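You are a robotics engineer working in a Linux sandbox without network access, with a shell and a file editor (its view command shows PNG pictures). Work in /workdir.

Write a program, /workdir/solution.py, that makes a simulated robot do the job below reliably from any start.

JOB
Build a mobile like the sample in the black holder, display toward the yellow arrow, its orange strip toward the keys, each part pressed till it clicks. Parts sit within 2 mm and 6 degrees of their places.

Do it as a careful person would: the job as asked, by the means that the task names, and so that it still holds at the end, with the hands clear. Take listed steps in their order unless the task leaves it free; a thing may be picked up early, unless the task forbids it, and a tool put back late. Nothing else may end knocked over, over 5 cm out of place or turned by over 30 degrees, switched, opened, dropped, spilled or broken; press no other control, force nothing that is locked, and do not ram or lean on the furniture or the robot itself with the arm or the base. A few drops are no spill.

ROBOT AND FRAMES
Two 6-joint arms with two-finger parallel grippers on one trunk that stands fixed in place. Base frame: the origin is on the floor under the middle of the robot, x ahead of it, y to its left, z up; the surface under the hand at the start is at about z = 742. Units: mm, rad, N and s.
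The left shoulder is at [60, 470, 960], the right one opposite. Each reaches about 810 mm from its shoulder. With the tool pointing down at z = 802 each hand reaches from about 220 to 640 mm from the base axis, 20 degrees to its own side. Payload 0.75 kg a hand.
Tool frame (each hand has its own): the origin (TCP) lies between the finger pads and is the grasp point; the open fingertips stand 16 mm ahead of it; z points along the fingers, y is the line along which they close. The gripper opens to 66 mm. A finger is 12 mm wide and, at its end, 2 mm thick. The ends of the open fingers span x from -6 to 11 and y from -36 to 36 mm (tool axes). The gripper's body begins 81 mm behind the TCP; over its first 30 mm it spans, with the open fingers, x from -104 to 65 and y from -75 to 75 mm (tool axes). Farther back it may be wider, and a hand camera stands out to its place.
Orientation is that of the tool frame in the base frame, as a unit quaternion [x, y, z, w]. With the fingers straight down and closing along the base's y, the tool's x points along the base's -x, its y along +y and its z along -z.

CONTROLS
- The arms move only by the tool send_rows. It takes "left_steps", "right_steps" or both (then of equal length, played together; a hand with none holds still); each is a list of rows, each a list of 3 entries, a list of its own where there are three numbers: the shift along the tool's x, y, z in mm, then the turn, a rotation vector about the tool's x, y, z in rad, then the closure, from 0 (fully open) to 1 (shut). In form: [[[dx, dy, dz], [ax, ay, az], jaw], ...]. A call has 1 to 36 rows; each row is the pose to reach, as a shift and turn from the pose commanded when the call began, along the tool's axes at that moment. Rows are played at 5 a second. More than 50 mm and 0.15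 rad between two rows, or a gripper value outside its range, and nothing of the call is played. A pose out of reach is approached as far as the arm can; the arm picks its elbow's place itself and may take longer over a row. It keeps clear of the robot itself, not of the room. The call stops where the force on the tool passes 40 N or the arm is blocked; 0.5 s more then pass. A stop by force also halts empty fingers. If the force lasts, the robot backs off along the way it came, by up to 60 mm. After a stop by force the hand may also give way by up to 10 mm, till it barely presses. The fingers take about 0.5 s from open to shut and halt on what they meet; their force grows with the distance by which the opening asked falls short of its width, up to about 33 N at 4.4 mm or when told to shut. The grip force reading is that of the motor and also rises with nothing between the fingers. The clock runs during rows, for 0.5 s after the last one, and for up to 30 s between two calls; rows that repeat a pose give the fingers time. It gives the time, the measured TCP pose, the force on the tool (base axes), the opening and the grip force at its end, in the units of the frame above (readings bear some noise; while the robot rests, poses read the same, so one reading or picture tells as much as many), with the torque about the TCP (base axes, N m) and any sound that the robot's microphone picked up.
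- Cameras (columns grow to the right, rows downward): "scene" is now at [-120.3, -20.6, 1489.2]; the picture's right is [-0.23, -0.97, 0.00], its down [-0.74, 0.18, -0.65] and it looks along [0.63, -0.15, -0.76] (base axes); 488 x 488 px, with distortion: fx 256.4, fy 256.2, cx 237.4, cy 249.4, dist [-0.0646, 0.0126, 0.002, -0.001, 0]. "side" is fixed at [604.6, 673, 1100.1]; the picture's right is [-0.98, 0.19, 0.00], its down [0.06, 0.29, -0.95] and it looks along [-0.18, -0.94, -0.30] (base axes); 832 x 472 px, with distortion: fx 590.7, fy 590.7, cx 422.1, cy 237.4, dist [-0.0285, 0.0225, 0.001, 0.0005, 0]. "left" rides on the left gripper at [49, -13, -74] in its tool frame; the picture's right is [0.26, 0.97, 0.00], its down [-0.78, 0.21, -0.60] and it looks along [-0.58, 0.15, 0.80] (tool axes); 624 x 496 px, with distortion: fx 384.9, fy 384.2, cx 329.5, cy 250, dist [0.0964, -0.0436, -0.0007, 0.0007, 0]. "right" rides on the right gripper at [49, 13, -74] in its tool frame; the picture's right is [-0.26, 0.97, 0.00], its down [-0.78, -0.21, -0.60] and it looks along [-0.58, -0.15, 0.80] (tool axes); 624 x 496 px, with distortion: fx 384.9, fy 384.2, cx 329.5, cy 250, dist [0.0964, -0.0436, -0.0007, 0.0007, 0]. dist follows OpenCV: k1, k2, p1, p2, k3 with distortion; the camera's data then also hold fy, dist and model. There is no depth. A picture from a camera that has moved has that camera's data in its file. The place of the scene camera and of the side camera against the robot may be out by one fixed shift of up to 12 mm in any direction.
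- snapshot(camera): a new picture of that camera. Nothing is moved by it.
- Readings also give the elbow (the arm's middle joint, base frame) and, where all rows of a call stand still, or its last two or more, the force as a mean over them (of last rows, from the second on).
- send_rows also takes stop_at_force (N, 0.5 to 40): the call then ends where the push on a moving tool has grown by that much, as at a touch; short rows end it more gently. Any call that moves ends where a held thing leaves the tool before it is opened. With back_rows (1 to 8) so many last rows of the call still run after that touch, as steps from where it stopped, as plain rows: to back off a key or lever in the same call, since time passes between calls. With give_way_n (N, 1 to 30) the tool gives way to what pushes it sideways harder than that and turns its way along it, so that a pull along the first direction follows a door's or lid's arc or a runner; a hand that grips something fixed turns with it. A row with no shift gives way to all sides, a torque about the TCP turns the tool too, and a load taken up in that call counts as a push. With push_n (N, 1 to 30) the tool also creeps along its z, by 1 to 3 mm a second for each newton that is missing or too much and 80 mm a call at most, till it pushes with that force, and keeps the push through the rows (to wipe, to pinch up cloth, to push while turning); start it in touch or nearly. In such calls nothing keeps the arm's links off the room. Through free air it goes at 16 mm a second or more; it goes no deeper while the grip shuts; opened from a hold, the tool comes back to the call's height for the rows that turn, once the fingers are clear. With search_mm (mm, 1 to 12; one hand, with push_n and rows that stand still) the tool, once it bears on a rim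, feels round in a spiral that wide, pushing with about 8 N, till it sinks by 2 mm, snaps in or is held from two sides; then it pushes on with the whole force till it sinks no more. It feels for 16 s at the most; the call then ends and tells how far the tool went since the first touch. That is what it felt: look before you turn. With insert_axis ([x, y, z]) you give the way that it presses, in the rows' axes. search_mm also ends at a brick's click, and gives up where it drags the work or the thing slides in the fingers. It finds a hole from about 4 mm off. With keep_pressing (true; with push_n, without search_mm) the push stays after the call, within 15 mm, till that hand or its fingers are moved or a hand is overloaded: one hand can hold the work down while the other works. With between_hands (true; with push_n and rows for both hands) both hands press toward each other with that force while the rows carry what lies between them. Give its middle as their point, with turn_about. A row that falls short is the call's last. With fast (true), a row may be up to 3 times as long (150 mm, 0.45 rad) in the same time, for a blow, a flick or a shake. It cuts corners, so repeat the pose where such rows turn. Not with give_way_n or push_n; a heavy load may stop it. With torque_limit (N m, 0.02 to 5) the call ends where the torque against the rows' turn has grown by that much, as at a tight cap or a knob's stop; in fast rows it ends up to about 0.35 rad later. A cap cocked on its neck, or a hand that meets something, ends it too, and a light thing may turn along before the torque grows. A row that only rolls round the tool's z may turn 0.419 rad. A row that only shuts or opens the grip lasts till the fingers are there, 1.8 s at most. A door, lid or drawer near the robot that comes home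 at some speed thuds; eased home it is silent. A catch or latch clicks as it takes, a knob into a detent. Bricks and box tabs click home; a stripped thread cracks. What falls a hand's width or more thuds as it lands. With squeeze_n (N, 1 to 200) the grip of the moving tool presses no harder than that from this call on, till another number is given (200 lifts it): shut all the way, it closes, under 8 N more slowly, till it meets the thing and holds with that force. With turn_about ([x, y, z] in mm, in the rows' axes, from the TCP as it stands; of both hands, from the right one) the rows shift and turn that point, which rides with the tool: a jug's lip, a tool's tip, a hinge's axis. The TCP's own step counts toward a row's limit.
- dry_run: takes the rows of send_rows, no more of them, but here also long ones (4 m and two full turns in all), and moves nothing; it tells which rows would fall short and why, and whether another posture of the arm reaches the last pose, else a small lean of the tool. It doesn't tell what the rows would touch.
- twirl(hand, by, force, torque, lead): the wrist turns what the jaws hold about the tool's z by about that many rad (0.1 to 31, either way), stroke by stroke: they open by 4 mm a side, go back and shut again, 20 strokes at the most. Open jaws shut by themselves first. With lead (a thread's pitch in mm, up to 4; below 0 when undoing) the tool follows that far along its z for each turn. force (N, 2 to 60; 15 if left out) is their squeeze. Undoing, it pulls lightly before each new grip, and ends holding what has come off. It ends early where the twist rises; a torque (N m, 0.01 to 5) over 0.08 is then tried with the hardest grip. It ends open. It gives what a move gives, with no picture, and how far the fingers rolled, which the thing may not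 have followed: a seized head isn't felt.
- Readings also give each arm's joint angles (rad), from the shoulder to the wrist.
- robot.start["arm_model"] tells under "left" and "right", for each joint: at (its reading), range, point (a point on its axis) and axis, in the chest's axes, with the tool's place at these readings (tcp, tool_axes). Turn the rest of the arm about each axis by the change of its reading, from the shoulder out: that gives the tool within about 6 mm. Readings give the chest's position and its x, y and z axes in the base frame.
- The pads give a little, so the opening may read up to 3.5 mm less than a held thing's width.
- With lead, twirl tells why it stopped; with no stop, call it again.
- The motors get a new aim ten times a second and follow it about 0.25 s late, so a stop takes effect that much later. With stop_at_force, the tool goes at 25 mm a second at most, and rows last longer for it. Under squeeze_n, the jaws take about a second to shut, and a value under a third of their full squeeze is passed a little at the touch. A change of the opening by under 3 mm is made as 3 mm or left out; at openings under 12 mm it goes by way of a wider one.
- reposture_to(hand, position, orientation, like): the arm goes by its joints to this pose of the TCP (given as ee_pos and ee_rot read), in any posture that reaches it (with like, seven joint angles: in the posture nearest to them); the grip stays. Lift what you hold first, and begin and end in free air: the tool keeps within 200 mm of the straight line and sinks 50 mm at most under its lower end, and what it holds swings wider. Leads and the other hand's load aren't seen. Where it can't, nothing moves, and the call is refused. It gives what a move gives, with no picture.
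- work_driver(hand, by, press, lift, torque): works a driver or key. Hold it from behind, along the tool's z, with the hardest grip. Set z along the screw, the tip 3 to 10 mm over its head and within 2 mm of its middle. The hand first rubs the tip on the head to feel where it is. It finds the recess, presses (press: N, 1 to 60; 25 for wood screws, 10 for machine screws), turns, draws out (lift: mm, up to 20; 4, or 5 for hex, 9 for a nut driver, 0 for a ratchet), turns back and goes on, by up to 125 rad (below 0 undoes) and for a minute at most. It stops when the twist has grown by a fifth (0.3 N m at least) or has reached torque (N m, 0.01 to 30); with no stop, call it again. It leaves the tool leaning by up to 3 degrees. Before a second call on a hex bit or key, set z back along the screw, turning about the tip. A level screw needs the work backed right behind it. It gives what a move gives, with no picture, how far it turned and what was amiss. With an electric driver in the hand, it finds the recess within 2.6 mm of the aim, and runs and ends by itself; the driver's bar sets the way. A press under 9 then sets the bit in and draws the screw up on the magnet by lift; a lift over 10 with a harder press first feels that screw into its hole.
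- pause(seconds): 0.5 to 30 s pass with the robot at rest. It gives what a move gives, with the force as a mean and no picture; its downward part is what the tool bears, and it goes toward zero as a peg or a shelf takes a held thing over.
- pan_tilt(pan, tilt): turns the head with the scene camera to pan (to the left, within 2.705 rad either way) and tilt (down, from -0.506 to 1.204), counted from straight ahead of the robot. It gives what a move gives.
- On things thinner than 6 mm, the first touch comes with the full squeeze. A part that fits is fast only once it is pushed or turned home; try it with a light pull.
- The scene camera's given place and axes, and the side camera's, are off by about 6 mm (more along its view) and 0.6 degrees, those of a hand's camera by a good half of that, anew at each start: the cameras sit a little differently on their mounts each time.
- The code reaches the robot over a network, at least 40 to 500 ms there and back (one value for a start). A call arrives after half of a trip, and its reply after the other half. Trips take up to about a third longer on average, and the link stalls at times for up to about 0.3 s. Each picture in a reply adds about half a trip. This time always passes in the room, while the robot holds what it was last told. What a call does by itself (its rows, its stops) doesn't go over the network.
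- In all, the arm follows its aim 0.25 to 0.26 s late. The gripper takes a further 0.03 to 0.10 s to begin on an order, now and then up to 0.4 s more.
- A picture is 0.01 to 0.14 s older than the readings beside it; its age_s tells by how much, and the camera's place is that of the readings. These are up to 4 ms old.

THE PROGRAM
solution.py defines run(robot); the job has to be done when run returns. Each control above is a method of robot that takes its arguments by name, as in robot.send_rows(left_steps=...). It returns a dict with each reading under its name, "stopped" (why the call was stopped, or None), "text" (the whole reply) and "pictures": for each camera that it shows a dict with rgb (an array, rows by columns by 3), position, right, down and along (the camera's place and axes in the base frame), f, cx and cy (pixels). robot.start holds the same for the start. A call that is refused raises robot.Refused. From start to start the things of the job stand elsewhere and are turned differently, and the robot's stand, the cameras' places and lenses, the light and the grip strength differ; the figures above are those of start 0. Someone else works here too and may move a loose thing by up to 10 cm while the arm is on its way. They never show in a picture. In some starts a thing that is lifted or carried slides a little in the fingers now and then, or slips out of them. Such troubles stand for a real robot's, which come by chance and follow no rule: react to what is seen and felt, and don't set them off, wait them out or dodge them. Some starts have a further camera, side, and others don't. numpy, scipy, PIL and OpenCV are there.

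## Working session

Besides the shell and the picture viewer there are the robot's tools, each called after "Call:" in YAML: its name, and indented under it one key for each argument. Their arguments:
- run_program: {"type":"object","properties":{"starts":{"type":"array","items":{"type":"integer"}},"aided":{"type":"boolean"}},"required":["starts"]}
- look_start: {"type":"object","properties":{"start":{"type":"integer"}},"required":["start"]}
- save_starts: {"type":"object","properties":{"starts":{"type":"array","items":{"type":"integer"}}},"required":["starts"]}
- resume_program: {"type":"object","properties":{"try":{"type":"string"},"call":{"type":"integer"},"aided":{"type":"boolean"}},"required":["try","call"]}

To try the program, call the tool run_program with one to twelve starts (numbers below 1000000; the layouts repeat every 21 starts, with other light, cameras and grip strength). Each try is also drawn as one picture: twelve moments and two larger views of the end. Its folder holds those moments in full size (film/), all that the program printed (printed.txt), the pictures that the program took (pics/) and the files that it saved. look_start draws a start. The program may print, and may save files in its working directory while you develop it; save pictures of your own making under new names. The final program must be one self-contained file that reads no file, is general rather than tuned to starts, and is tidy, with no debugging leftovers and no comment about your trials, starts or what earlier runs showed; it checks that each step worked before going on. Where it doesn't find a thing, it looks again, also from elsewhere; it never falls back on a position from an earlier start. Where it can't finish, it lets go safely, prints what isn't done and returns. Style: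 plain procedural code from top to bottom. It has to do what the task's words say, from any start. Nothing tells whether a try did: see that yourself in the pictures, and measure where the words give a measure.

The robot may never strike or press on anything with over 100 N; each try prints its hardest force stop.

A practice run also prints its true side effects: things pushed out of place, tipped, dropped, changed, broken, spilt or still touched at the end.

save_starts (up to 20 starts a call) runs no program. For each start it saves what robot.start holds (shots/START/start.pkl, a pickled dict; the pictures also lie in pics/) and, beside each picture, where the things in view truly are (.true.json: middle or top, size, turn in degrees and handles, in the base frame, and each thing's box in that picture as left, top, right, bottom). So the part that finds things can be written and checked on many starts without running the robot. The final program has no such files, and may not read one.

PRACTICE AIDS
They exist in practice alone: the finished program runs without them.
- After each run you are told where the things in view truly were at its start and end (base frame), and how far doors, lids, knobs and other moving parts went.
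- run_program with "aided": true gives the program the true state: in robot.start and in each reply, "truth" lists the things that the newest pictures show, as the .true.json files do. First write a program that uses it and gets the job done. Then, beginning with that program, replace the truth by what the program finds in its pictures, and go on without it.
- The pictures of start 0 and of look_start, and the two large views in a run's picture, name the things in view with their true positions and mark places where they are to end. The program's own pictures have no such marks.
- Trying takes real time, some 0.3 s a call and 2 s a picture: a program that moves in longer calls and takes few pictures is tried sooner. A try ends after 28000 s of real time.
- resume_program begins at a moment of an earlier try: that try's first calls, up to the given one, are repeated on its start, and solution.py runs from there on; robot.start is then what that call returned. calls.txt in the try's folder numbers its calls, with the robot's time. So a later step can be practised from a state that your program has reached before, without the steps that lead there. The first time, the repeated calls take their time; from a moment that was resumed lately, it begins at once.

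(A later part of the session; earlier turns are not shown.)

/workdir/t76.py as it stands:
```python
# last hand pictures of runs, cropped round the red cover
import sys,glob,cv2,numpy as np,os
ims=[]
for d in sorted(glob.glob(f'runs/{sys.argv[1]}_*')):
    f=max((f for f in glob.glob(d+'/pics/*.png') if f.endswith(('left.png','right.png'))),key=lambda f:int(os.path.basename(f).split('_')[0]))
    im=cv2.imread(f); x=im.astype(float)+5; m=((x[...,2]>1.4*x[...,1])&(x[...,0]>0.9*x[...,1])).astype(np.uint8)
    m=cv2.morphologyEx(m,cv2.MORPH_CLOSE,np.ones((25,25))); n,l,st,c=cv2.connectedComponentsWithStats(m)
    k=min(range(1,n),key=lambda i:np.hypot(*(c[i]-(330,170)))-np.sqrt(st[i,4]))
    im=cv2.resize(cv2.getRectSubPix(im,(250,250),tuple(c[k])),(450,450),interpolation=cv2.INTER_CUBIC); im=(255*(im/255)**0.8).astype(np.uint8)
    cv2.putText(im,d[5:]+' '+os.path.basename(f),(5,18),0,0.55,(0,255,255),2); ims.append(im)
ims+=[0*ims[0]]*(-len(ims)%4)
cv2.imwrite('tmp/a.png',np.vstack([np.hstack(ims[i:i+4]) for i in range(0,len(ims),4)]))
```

```bash
cd /workdir && sed -n 1,560p solution.py
```

```text
"""Build a mobile in its holder: body, display, keycaps and cover, each pressed till it clicks.

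Poses are 4x4 matrices in mm. The arms' readings are off by fixed joint offsets, so every picture
of a part also goes into a running calibration of the arm that took it.
"""
import base64
import zlib
from types import SimpleNamespace as Record

import cv2
import numpy as np
from numpy.lib.stride_tricks import sliding_window_view
from scipy import fft
from scipy.spatial.transform import Rotation

# ---------------------------------------------------------------- geometry

X, Y, Z = np.eye(3)


def frame(shift=(0, 0, 0), turn=(0, 0, 0)):
    """Pose (or stack of poses) from a shift and a rotation vector."""
    shift, turn = np.broadcast_arrays(np.array(shift, float), np.array(turn, float))
    pose = np.zeros(shift.shape[:-1] + (4, 4))
    pose[..., :3, :3] = Rotation.from_rotvec(turn.copy()).as_matrix()
    pose[..., :3, 3] = shift
    pose[..., 3, 3] = 1
    return pose


def step_of(pose):
    """The six numbers that frame() turns into this pose."""
    return np.concatenate([pose[..., :3, 3], Rotation.from_matrix(pose[..., :3, :3]).as_rotvec()], -1)


def step_between(start, end):
    return step_of(np.linalg.inv(start) @ end)


def raised(pose, height):
    return frame(Z * height) @ pose


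def moved(pose, points):
    return np.asarray(points, float) @ pose[:3, :3].T + pose[:3, 3]


def lattice(low, high, counts):
    """Points that fill a box evenly."""
    return np.stack(np.meshgrid(*map(np.linspace, low, high, counts)), -1).reshape(-1, 3)


def yaw_of(pose):
    return np.arctan2(pose[1, 0], pose[0, 0])


def distance(one, other):
    return np.linalg.norm(one[:3, 3] - other[:3, 3])


# ---------------------------------------------------------------- the robot

SHOULDER = {"left": (60, 470, 960), "right": (60, -470, 960)}
UPPER_ARM, FOREARM, HAND = 305.85, 300.0, 199.75
JOINTS = ((Z, 0), (Y, 0), (Y, UPPER_ARM), (X, FOREARM), (Y, 0), (X, 0))
FLANGE = frame((HAND, 0, 0), Y * np.pi / 2)
OPEN, EMPTY = 66.0, 2.5
LIGHT_SQUEEZE, FULL_SQUEEZE = 6.0, 200.0
TIP = np.array([3.3, 0, 16])
FINGER_HULLS = (
    [(-2.5, 0, 16), (9, 0, 16), (9, 1, 16), (-2.5, 1, 16), (-15, 0, -55), (-15, 25, -55), (23, 4, -40), (22, 23, -38)],
    [(29, 5, -47), (29, 27, -47), (33, 5, -56), (33, 27, -56), (25, 30, -68), (25, 5, -68), (-15, 2, -55),
     (-15, 30, -55)],
)


def forward(hand, joints):
    """Tool pose (or stack of poses) at these joint angles."""
    pose = frame(SHOULDER[hand])
    for index, (axis, length) in enumerate(JOINTS):
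        pose = pose @ frame(X * length, joints[..., index, None] * axis)
    return pose @ FLANGE


def inverse(hand, pose):
    """Joint angles for a tool pose, elbow up; out of reach the elbow comes out straight."""
    wrist = pose[:3, 3] - HAND * pose[:3, 2] - SHOULDER[hand]
    bend = np.arccos(np.clip((wrist @ wrist - UPPER_ARM ** 2 - FOREARM ** 2) / (2 * UPPER_ARM * FOREARM), -1, 1))
    waist = np.arctan2(wrist[1], wrist[0])
    lift = (-np.arctan2(wrist[2], np.hypot(wrist[0], wrist[1]))
            - np.arctan2(FOREARM * np.sin(bend), UPPER_ARM + FOREARM * np.cos(bend)))
    rest = (frame(turn=Z * waist) @ frame(turn=Y * (lift + bend))).T @ pose @ np.linalg.inv(FLANGE)
    return np.array([waist, lift, bend, np.arctan2(rest[1, 0], -rest[2, 0]),
                     np.arccos(np.clip(rest[0, 0], -1, 1)), np.arctan2(rest[0, 1], rest[0, 2])])


def read_pose(reading, hand):
    return frame(reading[hand + "_ee_pos"], Rotation.from_quat(reading[hand + "_ee_rot"]).as_rotvec())


def camera_pose(picture):
    axes = np.array([picture["right"], picture["down"], picture["along"]], float).T
    return frame(picture["position"], Rotation.from_matrix(axes).as_rotvec())


def new_arm(start, hand):
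    """State of one arm. Its errors: six joint offsets, then the camera's shift and turn on its mount."""
    pose = read_pose(start, hand)
    return Record(hand=hand, errors=np.zeros(12), mount=np.linalg.inv(pose) @ camera_pose(start["pictures"][hand]),
                  command=pose, calls=0, joints=inverse(hand, pose), posture=list(start[hand + "_joint angles"]),
                  width=start[hand + "_width"], jaw=0.0, squeeze=FULL_SQUEEZE, load=None,
                  looks=[], finger_fits=[], knows_fingers=False)


def true_mount(arm):
    return arm.mount @ frame(arm.errors[6:9], arm.errors[9:])


def true_tool(arm, joints):
    return forward(arm.hand, joints + arm.errors[:6])


def true_camera(view):
    return true_tool(view.arm, view.joints) @ true_mount(view.arm)


# ---------------------------------------------------------------- the things

MAT_Z = 742.0
# The holder's black plate has a sheen, so it counts as a grey that only its hue tells from the mat.
MAT, PLATE, BOARD, METAL, BLACK = (50, 125, 135), (100, 100, 106), (60, 115, 75), (200, 205, 210), (30, 32, 36)
ORANGE, YELLOW, RED, SCREEN, GREY = (225, 115, 40), (235, 210, 35), (190, 90, 100), (140, 165, 150), (125, 125, 125)
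BOARD_Z = 7.4
CAP_SIZE = np.array([15.0, 11.4, 6.6])
KEYPAD = ("call", None, "end", "1", "2", "3", "4", "5", "6", "7", "8", "9", "*", "0", "#")
KEY_PLACES = {key: (16.6 * (index % 3 - 1), -13.0 * (index // 3), 8.0) for index, key in enumerate(KEYPAD) if key}

# The keys' legends in the keypad's order: ink in four shades, 42 by 31 dots at three to the mm, bottom row first.
LEGEND_INK = """
eNrtXIF26yoMQ8r///NrwBhDSRFb1273Neds7W01CGALyyY3pZ0LPA6e1+23veMRfhMVefv68UVvs17ExZU+17uv2+rwXAhbjNvL+Ule8Pzqi1TW/fYx
j/Mj3N6aKQDdwuNE3b5j/snvUnmH87uw7ix/QiZr4UD97Pwk3CWbVWWDPP85Rx5HsNTzFpDWbZ63NSDZIc/vkH3ghsjfzds8x5EdyN7jEmlDLn7F8gq7
99vEj4vkc1bX6WO5r/GOQl7MToHiLGwXIn9qrJiwuj7T/kOLmdcOhdpgjnY6PTuii3uc81H2abSPI93YotG9nsaBiNCemMxiMhJGmlfIvCc70l8zkpW/
K2JA0pFuhsbHpe0ZktUKT1qqczDtPd6nt10RvEAezp9womQjRfOsgkRDZtpvDflaHPAGGNaouWaKjlVXuWx52aU/jrHtR4sL6W6Rvs2KryN8rddxaHgG
ksXGj2LtxDpmf9RcH8EcTB/k/wcJiygFpDG3hDQWpnKLg4c/NmNt7JCRxlKvDxUtUHzAYCtWnG1dr2dFvStecfrddchI7iEpUTb7yV3Zme6MXaslTHLN
Fm5phLLo7qwpckxK9uMP8gKGSvaCK58orRQ0OHM1OhIFeQpwPtpcLE5GhvW9j9A8BNu8zrvGV+cV8ua24i40IqBgS1B6hy/lchNm3c6XY4cWJvR6c23Q
GKKyN8aKd6Ej9FgRv0ZAq534zoYkLubKQCiSYmDFlX02Ulw4J4L8WnkcurQhjUJgL0iz6XNlWOkwIydbuPsmaaK+MU+/H/uAiqeWHdpSiGNC2z4w3sJR
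7rNbOnbTXmi2pRImnlxZx/Oppc1Oddp9EnHizMLu7Yx7/KkZsWIhSWZFuKEuLbnKHZkV+W+wYgKepaB/Raw49fzvmecLkJC2LbNTMVD1+AEa0pNdhSML
jfDwEpz3XoK+2zsLsAqyZRjbiKypAZnYObEzWA7tak2lMqlBe6R9lRVORdb+RyTS0Ls32pCWS29IMsjMXruWADTVFB5iFhCSyg0ZXMU4qNlShmpWV5df
FbmSJUNGWv+/UTn3/QLhd/5BKbz8UVbcixXXG5IaKyY5VsRXYkVBc2FXyFUkCuNZzXW2TRsSJVSsJDJL53ubRjEuZR+Iv4y0pXBkPiFxFyfnNtlizCDI
bTqDMKYpfGJqx2w1nxItXiHZTCvBixndgKEEN/J2mbilxX8CScljZZvfQPah2utp8T44xEWs2MZkWVr2UXbHijE3hfTqQHFTQi9ZMY5dyddxnWOB9btO
G7olg2t9VHXmgj+78zRTJO4aqsi2kpZXBAaka+1cEM86+7C8IuY8X03PjkCkgGyzZKq8HpPI6A7pM28Hf0ryM9fQUzln4eFvJ+SM4WCpR7CNqMp8KGQj
WN2ewt7OZYJrBmuzsDT5KhIgRZRS3UhW0AlvziuWfE5IKpacN7qb+jOxot7FZh3jbcgfKX7Ou5/N3BSJ6cT13fvZIMB3xnmjhfkyO2aqQ2yefVmmkKEf
rhwrgv6HxYQrN48lFHYZyNqQH7G9yNc+jck2orYWMD+TSRf9c0jciAHgs6qWw/WGvKLIYMvzin9WQR9bCnqtJpTKXVOElHPpSi1SR2LMgJZUGdllIzmL
Ki2xaNL04HXvhNdcsq0P3wdqpCcAEarAMWKpMx+RREw0jmI3IGGl6GnOH1m6s4a3rrctjg9JjmC/XUmKcTUp7UVSZURi0NCSWm1Zb8llzOVE6kaJ8YnV
Fry12uJPogQZE/75N/OK+oaprJAsoCEbiPn5+pwivDixjgPdY5+bvQqC0kJAE6WmPdGprlZzsBQkag7Orakd5Bzr2pVFMQtEXJU70pN7fuaknfjJnBmM
LijoQ6npx/k+5F2GW0h9N5Rr0BIng1IOUFLQus3/FQH9nlPcn8P2n+vrm51gPeXhEwgJ42K36llmUUxToojmVNIxlUonco5v1awVrcn1Xp8PBxy4SJvc
j150cOr5htfyI+4OK9ZAEdg7r8hfdjJnM8lIqvapZpYp64oQNq4FOlShpoUPw2E3HYlnBURfQvKtvT8NGUJRqKt5rE1JSTF2on8dDA5pjO/afPfM6a8L
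G+0haA4PuPC+KL+poK+elXnpE3+inG6pMSG26P5iFa6M/9/ARffj87erG5WQ48PH15tBOAxJKXu0OE5e83GlTrCqim4MaXPuuUwjTJ59vkZSQMLPZ9gr
lKju8YTaw6NCmxs3GmYST577bQ8Rug8P9S9a7V78+g82piuN
"""
LEGENDS = dict(zip(KEY_PLACES, np.frombuffer(zlib.decompress(base64.b64decode(LEGEND_INK)), np.uint8)
                   .reshape(-1, 31, 42).astype(np.float32)))


def rounded(x, y, width, length, radius=0.0):
    """Corners of a rounded rectangle, anticlockwise."""
    return [(x + side * (width / 2 - radius) + radius * np.cos(angle),
             y + end * (length / 2 - radius) + radius * np.sin(angle))
            for quarter, (side, end) in enumerate(((1, 1), (-1, 1), (-1, -1), (1, -1)))
            for angle in np.linspace(quarter, quarter + 1, 9) * np.pi / 2]


def outline(corners, z, inside, outside, spacing=2.0, wall=0.0):
    """Samples along a closed outline, a row each: point, tangent, colour step inward, wall.

    wall is the height of a side below the outline that has the inside's colour.
    """
    corners = np.array(list(corners) + [corners[0]], float)
    way = np.r_[0, np.cumsum(np.linalg.norm(np.diff(corners, axis=0), axis=1))]
    count = int(way[-1] / spacing)
    stops = (np.arange(count) + 0.5) * way[-1] / count
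    here, ahead = (np.c_[np.interp(stops + lead, way, corners[:, 0]), np.interp(stops + lead, way, corners[:, 1]),
                         np.full(count, z)] for lead in (0, 0.01))
    colour = np.subtract(inside, outside)
    return np.c_[here, (ahead - here) * 100, np.tile(np.r_[colour / np.linalg.norm(colour), wall], (count, 1))]


EDGES = {
    "holder": np.vstack([outline(rounded(0, 0, 92, 172, 8), 8, PLATE, MAT, 3.5, wall=8),
                         outline([(-11, 72.8), (11, 72.8), (0, 84)], 8.3, YELLOW, PLATE, 1)]),
    "body": np.vstack([outline(rounded(0, 16.5, 24, 4.4, 0.8), BOARD_Z + 0.3, ORANGE, BOARD),
                       outline(rounded(0, 61, 16, 5.3, 1), BOARD_Z, YELLOW, BOARD, 1.5),
                       outline(rounded(0, 0, 6.6, 4.7, 1.5), 14, BLACK, METAL)]
                      + [outline(rounded(x, y, 6.3, 6.3, 3.15), BOARD_Z, METAL, BOARD)
                         for x, y, _ in KEY_PLACES.values()]),
    "display": np.vstack([outline(rounded(0, 2.25, 41.5, 31.5, 1.2), 4, SCREEN, BLACK, 1.5),
                          outline(rounded(0, -17.2, 24.7, 4.5, 0.8), 4, ORANGE, GREY, 1)]),
    "cover": np.vstack([outline(rounded(0, 0, 58, 132, 6), 5, RED, GREY, 3),
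                        outline(rounded(0, -26.1, 51.3, 66.7), 5, GREY, RED, 3),
                        outline(rounded(0, 35.95, 40.8, 31), 5, GREY, RED)]),
}
SIZES = {"holder": (92, 172, 8), "body": (58, 132, BOARD_Z), "display": (46, 40, 4), "cover": (58, 132, 5),
         "cap": CAP_SIZE}
LEAST_SHARE = {"holder": 0.8, "body": 0.85, "display": 0.85, "cover": 0.72}
REST_HEIGHT = 11.0
SEATS = {"body": (0, 0, 14), "display": (0, 34, BOARD_Z), **KEY_PLACES, "cover": (0, 0, BOARD_Z)}
PROUD = {"body": 0.0, "display": 1.0, "cap": 1.2, "cover": 1.0}
SEATED_SCREEN = EDGES["display"] + np.r_[SEATS["display"], np.zeros(7)]

# The bench, in the frame of the holder that is screwed to it.
MAT_FRONT, MAT_SIDE, MAT_THICKNESS = -194.0, 400.0, 2.0
SIDE_WALL, BACK_WALL = 595.0, 345.0


def finger_edges(arm):
    """The open fingers' outline in the tool's frame, as the hand's camera sees it."""
    rows = []
    for side in (-1, 1):
        beside_camera = side * arm.mount[1, 3] > 0
        corners = np.array([(16.0, 9, -13.7), (8.6, 0, 16.3), (-2.3, 0, 16.8), (-4.9, 0, -13.2)] if beside_camera
                           else [(15.9, 9, -14.3), (8.7, 0, 15.7), (-1.6, 0, 15.6), (-7.8, 0, -14.4)])
        corners = ((corners + Y * arm.width / 2) * (1, side, 1))[::side]
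        for start, end in zip(corners, corners[1:]):
            rest = np.r_[(end - start) / np.linalg.norm(end - start), -0.3, -0.68, -0.68, 0]
            rows += [np.r_[start + share * (end - start), rest] for share in np.linspace(0.1, 0.9, 16)]
    return np.array(rows)


# ---------------------------------------------------------------- pictures

PATCH_SCALE = 2.0


def new_view(arm, picture):
    """A hand camera's picture with the arm's joint angles and a mask of what the fingers leave free."""
    view = Record(arm=arm, rgb=cv2.GaussianBlur(picture["rgb"].astype(np.float32), (0, 0), 0.6),
                  joints=inverse(arm.hand, camera_pose(picture) @ np.linalg.inv(arm.mount)),
                  focus=np.array([picture["f"], picture.get("fy", picture["f"])]),
                  centre=np.array([picture["cx"], picture["cy"]]), lens=picture.get("dist", np.zeros(5)))
    view.free = np.zeros(view.rgb.shape[:2], np.uint8)
    view.free[5:-5, 5:-5] = 1
    for side in (-1, 1):
        for hull in FINGER_HULLS:
            mask_out(view, (np.array(hull) + Y * arm.width / 2) * (1, side, 1))
    view.free = cv2.erode(view.free, np.ones((5, 5), np.uint8))
    return view


def mask_out(view, corners):
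    """Take what lies between these corners, given in the tool's frame, out of the picture's free part."""
    pixels = project(view, moved(np.linalg.inv(true_mount(view.arm)), corners))
    cv2.fillConvexPoly(view.free, cv2.convexHull(pixels.astype(np.int32)), 0)


def without_glare(view):
    """The view as it serves for the display, in which lamps mirror and wash out the edges."""
    glare = cv2.dilate((view.rgb.min(2) > 200).astype(np.uint8), np.ones((5, 5)))
    return Record(**{**vars(view), "free": view.free * (1 - glare)})


def project(view, points):
    """Pixels of points given in the camera's frame."""
    flat = points[..., :2] / np.maximum(points[..., 2:], 1)
    x, y = flat[..., 0], flat[..., 1]
    k1, k2, p1, p2, k3 = view.lens
    r2 = np.minimum(x * x + y * y, 1.5)
    radial = 1 + r2 * (k1 + r2 * (k2 + r2 * k3))
    bent = np.stack([x * (radial + 2 * p1 * y + 2 * p2 * x) + p2 * r2,
                     y * (radial + 2 * p2 * x + 2 * p1 * y) + p1 * r2], -1)
    return bent * view.focus + view.centre


def sample(image, pixels):
    return cv2.remap(image, pixels.astype(np.float32), None, cv2.INTER_LINEAR)


def in_sight(view, points):
    """Which points, given in the camera's frame, fall on a free part of the picture."""
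    ahead = points[:, 2] > 0.6 * np.linalg.norm(points, axis=1)
    return ahead & (sample(view.free, project(view, points)[None])[0] > 0)


def along_rays(view, points, level):
    """Where the camera's rays through these points are at this height."""
    eye = true_camera(view)[:3, 3]
    return eye + (points - eye) * (level - eye[2]) / (points[..., 2:] - eye[2])


def plane_grid(size, scale):
    x, y = np.meshgrid(*[(np.arange(count) - (count - 1) / 2) / scale for count in size])
    return np.dstack([x, y, 0 * x])


def flat_picture(view, plane, size, scale):
    """The plane as seen from above, x along the columns and y along the rows, and its mask."""
    pixels = project(view, moved(np.linalg.inv(true_camera(view)) @ plane, plane_grid(size, scale)))
    return sample(view.rgb, pixels), sample(view.free, pixels) > 0


def pixel_slopes(view, pose, points, normals):
    """Pixels of the points, and how they move along the normals with the six steps of the pose."""
    pixels = project(view, moved(pose, points))
    nudges = np.array([1e-2] * 3 + [1e-4] * 3)
    slopes = [((project(view, moved(pose @ frame(nudge[:3], nudge[3:]), points)) - pixels) * normals).sum(1)
              for nudge in np.diag(nudges)]
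    return pixels, np.array(slopes).T / nudges


def find_steps(view, pixels, along, colours, span):
    """Where the colour step lies across each edge sample, within span pixels, and whether it is clear."""
    inward = along[:, ::-1] * (1, -1)
    offsets = np.arange(-span - 1, span + 2)
    lines = pixels[:, None] + offsets[:, None] * inward[:, None]
    profile = sum(sample(view.rgb, lines + aside * along[:, None]) for aside in (-1, 0, 1)) / 3
    rise = np.gradient((profile * colours[:, None]).sum(2), axis=1)
    crests = rise * (rise >= np.roll(rise, 1, 1)) * (rise >= np.roll(rise, -1, 1))
    best = 1 + np.argmax((crests * np.exp(-0.5 * (offsets / span) ** 2))[:, 1:-1], axis=1)
    before, peak, after = (rise[np.arange(len(best)), best + side] for side in (-1, 0, 1))
    clear = crests[np.arange(len(best)), best] > 4
    shift = offsets[best] + 0.5 * (after - before) / np.maximum(2 * peak - before - after, 1e-3)
    return pixels + (shift * clear)[:, None] * inward, inward, clear


def fit_edges(view, edges, guess, play, reaches=(4, 2, 1, 1), masked=True):
    """Fit a model to the picture's edges, starting from a pose in the camera's frame.

    play is how far each of the pose's six steps may differ from the guess. Bright areas look a little
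    too wide, which is fitted along. The result holds the pose, the share of the visible edges that
    agree, the share of all that do, and the evidence as linear equations.
    """
    pose, bloom = guess, 0.0
    for reach in reaches:
        used = in_sight(view, moved(pose, edges[:, :3])) if masked else np.ones(len(edges), bool)
        if used.sum() < 20:
            return None
        points, tangents, colours, walls = np.split(edges[used], (3, 6, 9), axis=1)
        facing = ((np.linalg.inv(pose)[:3, 3] - points) * np.cross(tangents, Z)).sum(1) > 0
        points = points - walls * facing[:, None] * Z
        pixels = project(view, moved(pose, points))
        along = project(view, moved(pose, points + 0.1 * tangents)) - pixels
        span = max(3, int(reach * view.focus[0] / np.linalg.norm(pose[:3, 3])))
        target, inward, clear = find_steps(view, pixels, along / np.linalg.norm(along, axis=1)[:, None], colours, span)
        brighter = np.sign(colours.sum(1))
        for tolerance in np.geomspace(span / 2, span / 5, 4):
            pixels, slopes = pixel_slopes(view, pose, points, inward)
            miss = ((target - pixels) * inward).sum(1) - bloom * brighter
            weight = clear / np.hypot(1, (miss / tolerance) ** 2)
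            evidence = np.vstack([np.c_[brighter, slopes, miss] * weight[:, None], np.r_[2, np.zeros(6), -2 * bloom]])
            expected = np.c_[np.zeros(6), np.eye(6), step_between(pose, guess)] / np.array(play)[:, None]
            system = np.vstack([evidence, expected])
            step = np.linalg.lstsq(system[:, :7], system[:, 7], rcond=None)[0]
            fitted, pose, bloom = pose, pose @ frame(step[1:4], step[4:]), bloom + step[0]
    agree = clear & (abs(miss) < 1.0)
    return Record(pose=fitted, evidence=np.linalg.qr(evidence, mode="r")[1:7, 1:], share=agree.mean(),
                  seen=agree.sum() / len(edges))


def search_edges(view, edges, centre, size, scale=0.4):
    """Likeliest pose of a model that lies level somewhere in a square about the centre."""
    count = cv2.getOptimalDFTSize(int(size * scale))
    rgb, free = flat_picture(view, frame(centre + Z * np.median(edges[:, 2])), (3 * count, 3 * count), 3 * scale)
    free = cv2.erode(cv2.resize(free.astype(np.float32), (count, count), interpolation=cv2.INTER_AREA), None) > 0.9
    rgb = cv2.resize(rgb, (count, count), interpolation=cv2.INTER_AREA)
    rgb = cv2.GaussianBlur(rgb, (0, 0), 0.6).transpose(2, 0, 1)
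    slope = np.gradient(rgb, axis=2) + 1j * np.gradient(rgb, axis=1)
    spectrum = fft.fft2((slope * free / (np.linalg.norm(slope, axis=0) + 8)).astype(np.complex64))
    best_score, best_pose = -1, None
    for yaw in np.radians(np.arange(0, 360, 6)):
        places = (edges[:, 0] + 1j * edges[:, 1]) * np.exp(1j * yaw) * scale
        inward = (edges[:, 3] + 1j * edges[:, 4]) * np.exp(1j * yaw) * 1j
        pattern = np.zeros((3, count, count), np.complex64)
        np.add.at(pattern, (slice(None), np.round(places.imag).astype(int), np.round(places.real).astype(int)),
                  inward * edges[:, 6:9].T)
        scores = fft.ifft2((spectrum * fft.fft2(pattern).conj()).sum(0)).real
        row, column = np.unravel_index(scores.argmax(), scores.shape)
        if scores[row, column] > best_score:
            best_score = scores[row, column]
            best_pose = frame(centre + np.r_[(np.array([column, row]) - (count - 1) / 2) / scale, 0], Z * yaw)
    return best_pose


def disc(width):
    return cv2.getStructuringElement(cv2.MORPH_ELLIPSE, (width, width))


def patches(marked, plane):
    """Pose, x along the longer side, and sides of each patch in a mask of the plane; specks and gaps don't count."""
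    marked = cv2.morphologyEx(marked.astype(np.uint8), cv2.MORPH_CLOSE, disc(7))
    count, labels, boxes, _ = cv2.connectedComponentsWithStats(cv2.morphologyEx(marked, cv2.MORPH_OPEN, disc(9)))
    found = []
    for label in range(1, count):
        corner, (left, top, width, height) = boxes[label, :2], boxes[label, :4]
        middle, sides, angle = cv2.minAreaRect(np.argwhere(labels[top:top + height, left:left + width].T == label))
        shift = (corner + middle - (np.array(marked.shape[::-1]) - 1) / 2) / PATCH_SCALE
        turn = np.radians(angle + 90 * (sides[1] > sides[0]))
        found.append((plane @ frame(np.r_[shift, 0], Z * turn), np.sort(sides) / PATCH_SCALE))
    return found


def cap_spots(view, mat_z, known, count=1100):
    """Poses on the mat where something the size of a keycap stands out from it and from the known things' corners."""
    camera = true_camera(view)
    plane = frame(np.r_[camera[:2, 3] + 130 * camera[:2, 2], mat_z + 6])
    rgb, free = flat_picture(view, plane, (count, count), PATCH_SCALE)
    ground = cv2.resize(cv2.medianBlur(rgb[::2, ::2].astype(np.uint8), 45), (count, count))
    change = np.log((rgb + 8) / (ground + 9.0))
    free = free.astype(np.uint8)
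    for corners in known:
        shadow = moved(np.linalg.inv(plane), along_rays(view, corners, mat_z + 6))[:, :2] * PATCH_SCALE + count / 2
        cv2.fillConvexPoly(free, cv2.convexHull(shadow.astype(np.int32)), 0)
    marked = cv2.erode(free, disc(5)) & ((change[..., 0] > 0.3) | (change[..., 1] - change[..., 2] > 0.18))
    spots = [(pose @ frame(-6 * Z), sides) for pose, sides in patches(marked, plane)]
    return [pose for pose, sides in spots for offset in [camera[:3, 3] - pose[:3, 3]]
            if 40 < sides.prod() < 420 and sides[1] < 25 and np.hypot(*offset[:2]) < offset[2]
            and in_sight(view, moved(np.linalg.inv(camera) @ pose, lattice((-9, -8, 6), (9, 8, 6), (3, 3, 1)))).all()]


def changes(before, after, plane, size):
    """Poses of the patches in which two pictures from the same place show a rectangle of the plane differently."""
    counts = np.multiply(size, PATCH_SCALE).astype(int)
    (old, old_free), (new, new_free) = (flat_picture(view, plane, counts, PATCH_SCALE) for view in (before, after))
    old, new = np.log(old + 20), np.log(new + 20)
    new -= np.median(new - old, axis=(0, 1))
    change = np.maximum(new - cv2.dilate(old, disc(5)), cv2.erode(old, disc(5)) - new).max(2)
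    change = np.maximum(change, np.maximum(old - cv2.dilate(new, disc(5)), cv2.erode(new, disc(5)) - old).max(2))
    found = patches((change > 0.12) & old_free & new_free, plane)
    return [pose for pose, _ in sorted(found, key=lambda patch: abs(patch[1] - CAP_SIZE[1::-1]).sum())]


def unit_pattern(images):
    """Small images as rows without smooth shading and of length one, so that their products are correlations."""
    y, x = np.indices(images.shape[-2:]).reshape(2, -1)
    shading = np.linalg.qr(np.c_[x ** 0, x, y, x * x, x * y, y * y])[0].astype(np.float32)
    rows = images.reshape(images.shape[:-2] + (-1,))
    rows = rows - rows @ shading @ shading.T
    return rows / np.sqrt(np.einsum("...i,...i", rows, rows) + 1e-3)[..., None]


def vertex(scores, best):
    """How far the true peak of a row of scores lies from its best entry."""
    if not 0 < best < len(scores) - 1:
        return 0.0
    before, peak, after = scores[best - 1:best + 2]
    return 0.5 * (after - before) / max(2 * peak - before - after, 1e-6)


def match_legends(view, guess, keys, turns, reach, stride=1):
    """For each key, how well its legend fits a cap about this pose, and the pose that fits best."""
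    margin = round(3 * reach)
    top = np.linalg.inv(true_camera(view)) @ guess @ frame(Z * CAP_SIZE[2])
    grid = plane_grid((42 + 2 * margin, 31 + 2 * margin), 3)
    points = np.concatenate([moved(top @ turned, grid) for turned in frame(turn=np.outer(turns, Z))])
    greys = sample(view.rgb, project(view, points)).mean(2).reshape(len(turns), *grid.shape[:2])
    windows = sliding_window_view(greys, (31, 42), (1, 2))[:, ::stride, ::stride, ::stride, ::stride]
    softness = np.hypot(0.4 * stride, 2.2 * np.linalg.norm(top[:3, 3]) / view.focus[0])
    legends = np.array([cv2.GaussianBlur(LEGENDS[key], (0, 0), softness)[::stride, ::stride]
                        * (1 if key in ("call", "end") else -1) for key in keys])
    found = []
    for key, scores in zip(keys, np.moveaxis(unit_pattern(windows) @ unit_pattern(legends).T, -1, 0)):
        turn, row, column = np.unravel_index(scores.argmax(), scores.shape)
        shift = np.array([column + vertex(scores[turn, row], column), row + vertex(scores[turn, :, column], row)])
        angle = np.interp(turn + vertex(scores.max(axis=(1, 2)), turn), range(len(turns)), turns)
        pose = guess @ frame(turn=Z * turns[turn]) @ frame(np.r_[(shift * stride - margin) / 3, 0],
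                                                            Z * (angle - turns[turn]))
        found.append(Record(key=key, score=float(scores.max()), pose=pose))
    return sorted(found, key=lambda match: -match.score)


def fit_cap(view, guess, key):
    return match_legends(view, guess, [key], np.linspace(-0.1, 0.1, 7), 1.3)[0]


def seek_cap(view, guess, key):
    """The best match for this key within some millimetres and degrees of the guess."""
    return fit_cap(view, match_legends(view, guess, [key], np.linspace(-0.3, 0.3, 7), 4, 2)[0].pose, key)


def read_cap(view, spot):
    """The best match for a cap that lies face up at this spot."""
    rough = match_legends(view, frame(spot), list(KEY_PLACES), np.radians(np.arange(0, 360, 8)), 4, 2)
    fine = [seek_cap(view, match.pose @ frame(turn=Z * turn), match.key) for match in rough[:4] for turn in (0, np.pi)]
    return max(fine, key=lambda match: match.score)


def convinces(view, match, least):
    """Whether a match scores this much and clearly beats the other keys and every key turned round."""
    return match.score > least and all(
        rival.score < match.score - 0.025 for turn in (0, np.pi)
        for rival in match_legends(view, match.pose @ frame(turn=Z * turn), list(KEY_PLACES), (-0.05, 0, 0.05), 2.3)
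        if turn or rival.key != match.key)


# ---------------------------------------------------------------- map and calibration

PIXEL_NOISE = {"holder": 1.8, "body": 0.4, "display": 0.7, "cover": 0.7, "cap": 0.4, "fingers": 0.8}
ERROR_SPREAD = np.array([0.06] * 6 + [5.0] * 3 + [0.008] * 3)


def new_place(job, pose, height, play=(100, 100, 0.15, 1)):
    """A spot where a thing lies level at this height above the mat, or with no height as high and tilted as the pose.

    Its x, y, z and yaw are refined by the calibration, which expects them to be right within the play.
    """
    guess = np.r_[pose[:2, 3], pose[2, 3] - job.mat_z if height is None else height, yaw_of(pose)]
    place = Record(index=len(job.places), numbers=guess + (0, 0, job.mat_z, 0), guess=guess, height=height,
                   play=np.array(play, float), tilt=np.eye(4))
    if height is None:
        place.play[2], place.tilt = 10, np.linalg.inv(pose_of(place)) @ pose
    job.places.append(place)
    return place


def pose_of(place):
    return frame(place.numbers[:3], Z * place.numbers[3]) @ place.tilt


def seat_of(job, part):
    base = job.holder if part.kind == "body" else job.parts["body"]
    return pose_of(base.place) @ frame(SEATS[part.name])


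def new_sighting(view, fit, kind, place):
    """Six weighted equations for the pose in which a picture shows a place (or, with none, the fingers)."""
    ray = np.linalg.inv(fit.pose)[:3, 3]
    noise = np.diag([0.08 + 0.0006 * np.linalg.norm(ray)] * 3 + [0.005, 0.005, 0.002])
    noise = np.c_[noise, np.r_[0.004 * ray, 0, 0, 0]]
    equations = fit.evidence / PIXEL_NOISE[kind]
    spread = equations[:, :6] @ noise
    equations = np.linalg.solve(np.linalg.cholesky(np.eye(6) + spread @ spread.T), equations)
    return Record(arm=view.arm, joints=view.joints, pose=fit.pose, equations=equations, place=place, misfit=0.0)


def misfits(arm, sightings, errors, numbers):
    tools = forward(arm.hand, np.array([one.joints for one in sightings]) + errors[:6])
    things = frame(numbers[:, :3], numbers[:, 3:] * Z)
    things = np.array([things[one.place.index] @ one.place.tilt if one.place else tool
                       for one, tool in zip(sightings, tools)])
    cameras = tools @ arm.mount @ frame(errors[6:9], errors[9:])
    steps = step_between(cameras @ np.array([one.pose for one in sightings]), things)
    equations = np.array([one.equations for one in sightings])
    return (equations[..., :6] @ steps[..., None])[..., 0] - equations[..., 6]


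def calibrate(job, rounds=3):
    """Adjust the arms' errors, the mat's height and all places to all sightings so far."""
    arms = list(job.arms.values())
    first_place = 12 * len(arms) + 1
    total = first_place + 4 * len(job.places)
    spread = np.concatenate([ERROR_SPREAD] * len(arms) + [[1.5]] + [place.play for place in job.places])
    for _ in range(rounds):
        numbers = np.array([place.numbers for place in job.places] + [np.zeros(4)])
        off = np.concatenate([arm.errors for arm in arms] + [[job.mat_z - MAT_Z]]
                             + [place.numbers - place.guess - (0, 0, job.mat_z, 0) for place in job.places])
        expected = np.c_[np.eye(total), off]
        expected[first_place + 2::4, first_place - 1] = -1
        blocks = [expected / spread[:, None]]
        for order, arm in enumerate(arms):
            sightings = [one for one in job.sightings if one.arm is arm]
            if not sightings:
                continue
```

```bash
cd /workdir && python t76.py 046 && for d in runs/046_start*; do echo "== $d: $(cat $d/printed.txt | tr '\n' ';') | snaps/clicks: $(grep -ci 'click' $d/calls.txt) thuds: $(grep -ci 'thud' $d/calls.txt)"; done; head -5 runs/046_start635/calls.txt; grep -n -i -E "start [0-9]|trial|earlier run|debug|truth|open\(|imwrite|pickle" solution.py
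```

```text
== runs/046_start633:  | snaps/clicks: 0 thuds: 0
== runs/046_start634:  | snaps/clicks: 0 thuds: 0
== runs/046_start635: display: the display slipped out of the fingers; | snaps/clicks: 0 thuds: 0
== runs/046_start636: 1: the 1 slipped out of the fingers; | snaps/clicks: 0 thuds: 0
== runs/046_start637:  | snaps/clicks: 0 thuds: 0
== runs/046_start638:  | snaps/clicks: 0 thuds: 0
== runs/046_start639:  | snaps/clicks: 0 thuds: 0
== runs/046_start640: body: the body slipped out of the fingers; | snaps/clicks: 0 thuds: 0
== runs/046_start641:  | snaps/clicks: 0 thuds: 0
== runs/046_start642:  | snaps/clicks: 0 thuds: 0
== runs/046_start643:  | snaps/clicks: 0 thuds: 0
== runs/046_start644:  | snaps/clicks: 0 thuds: 0
1 1.0 s reposture_to
2 2.2 s reposture_to
3 5.4 s send_rows
4 8.6 s send_rows
5 11.7 s send_rows
```

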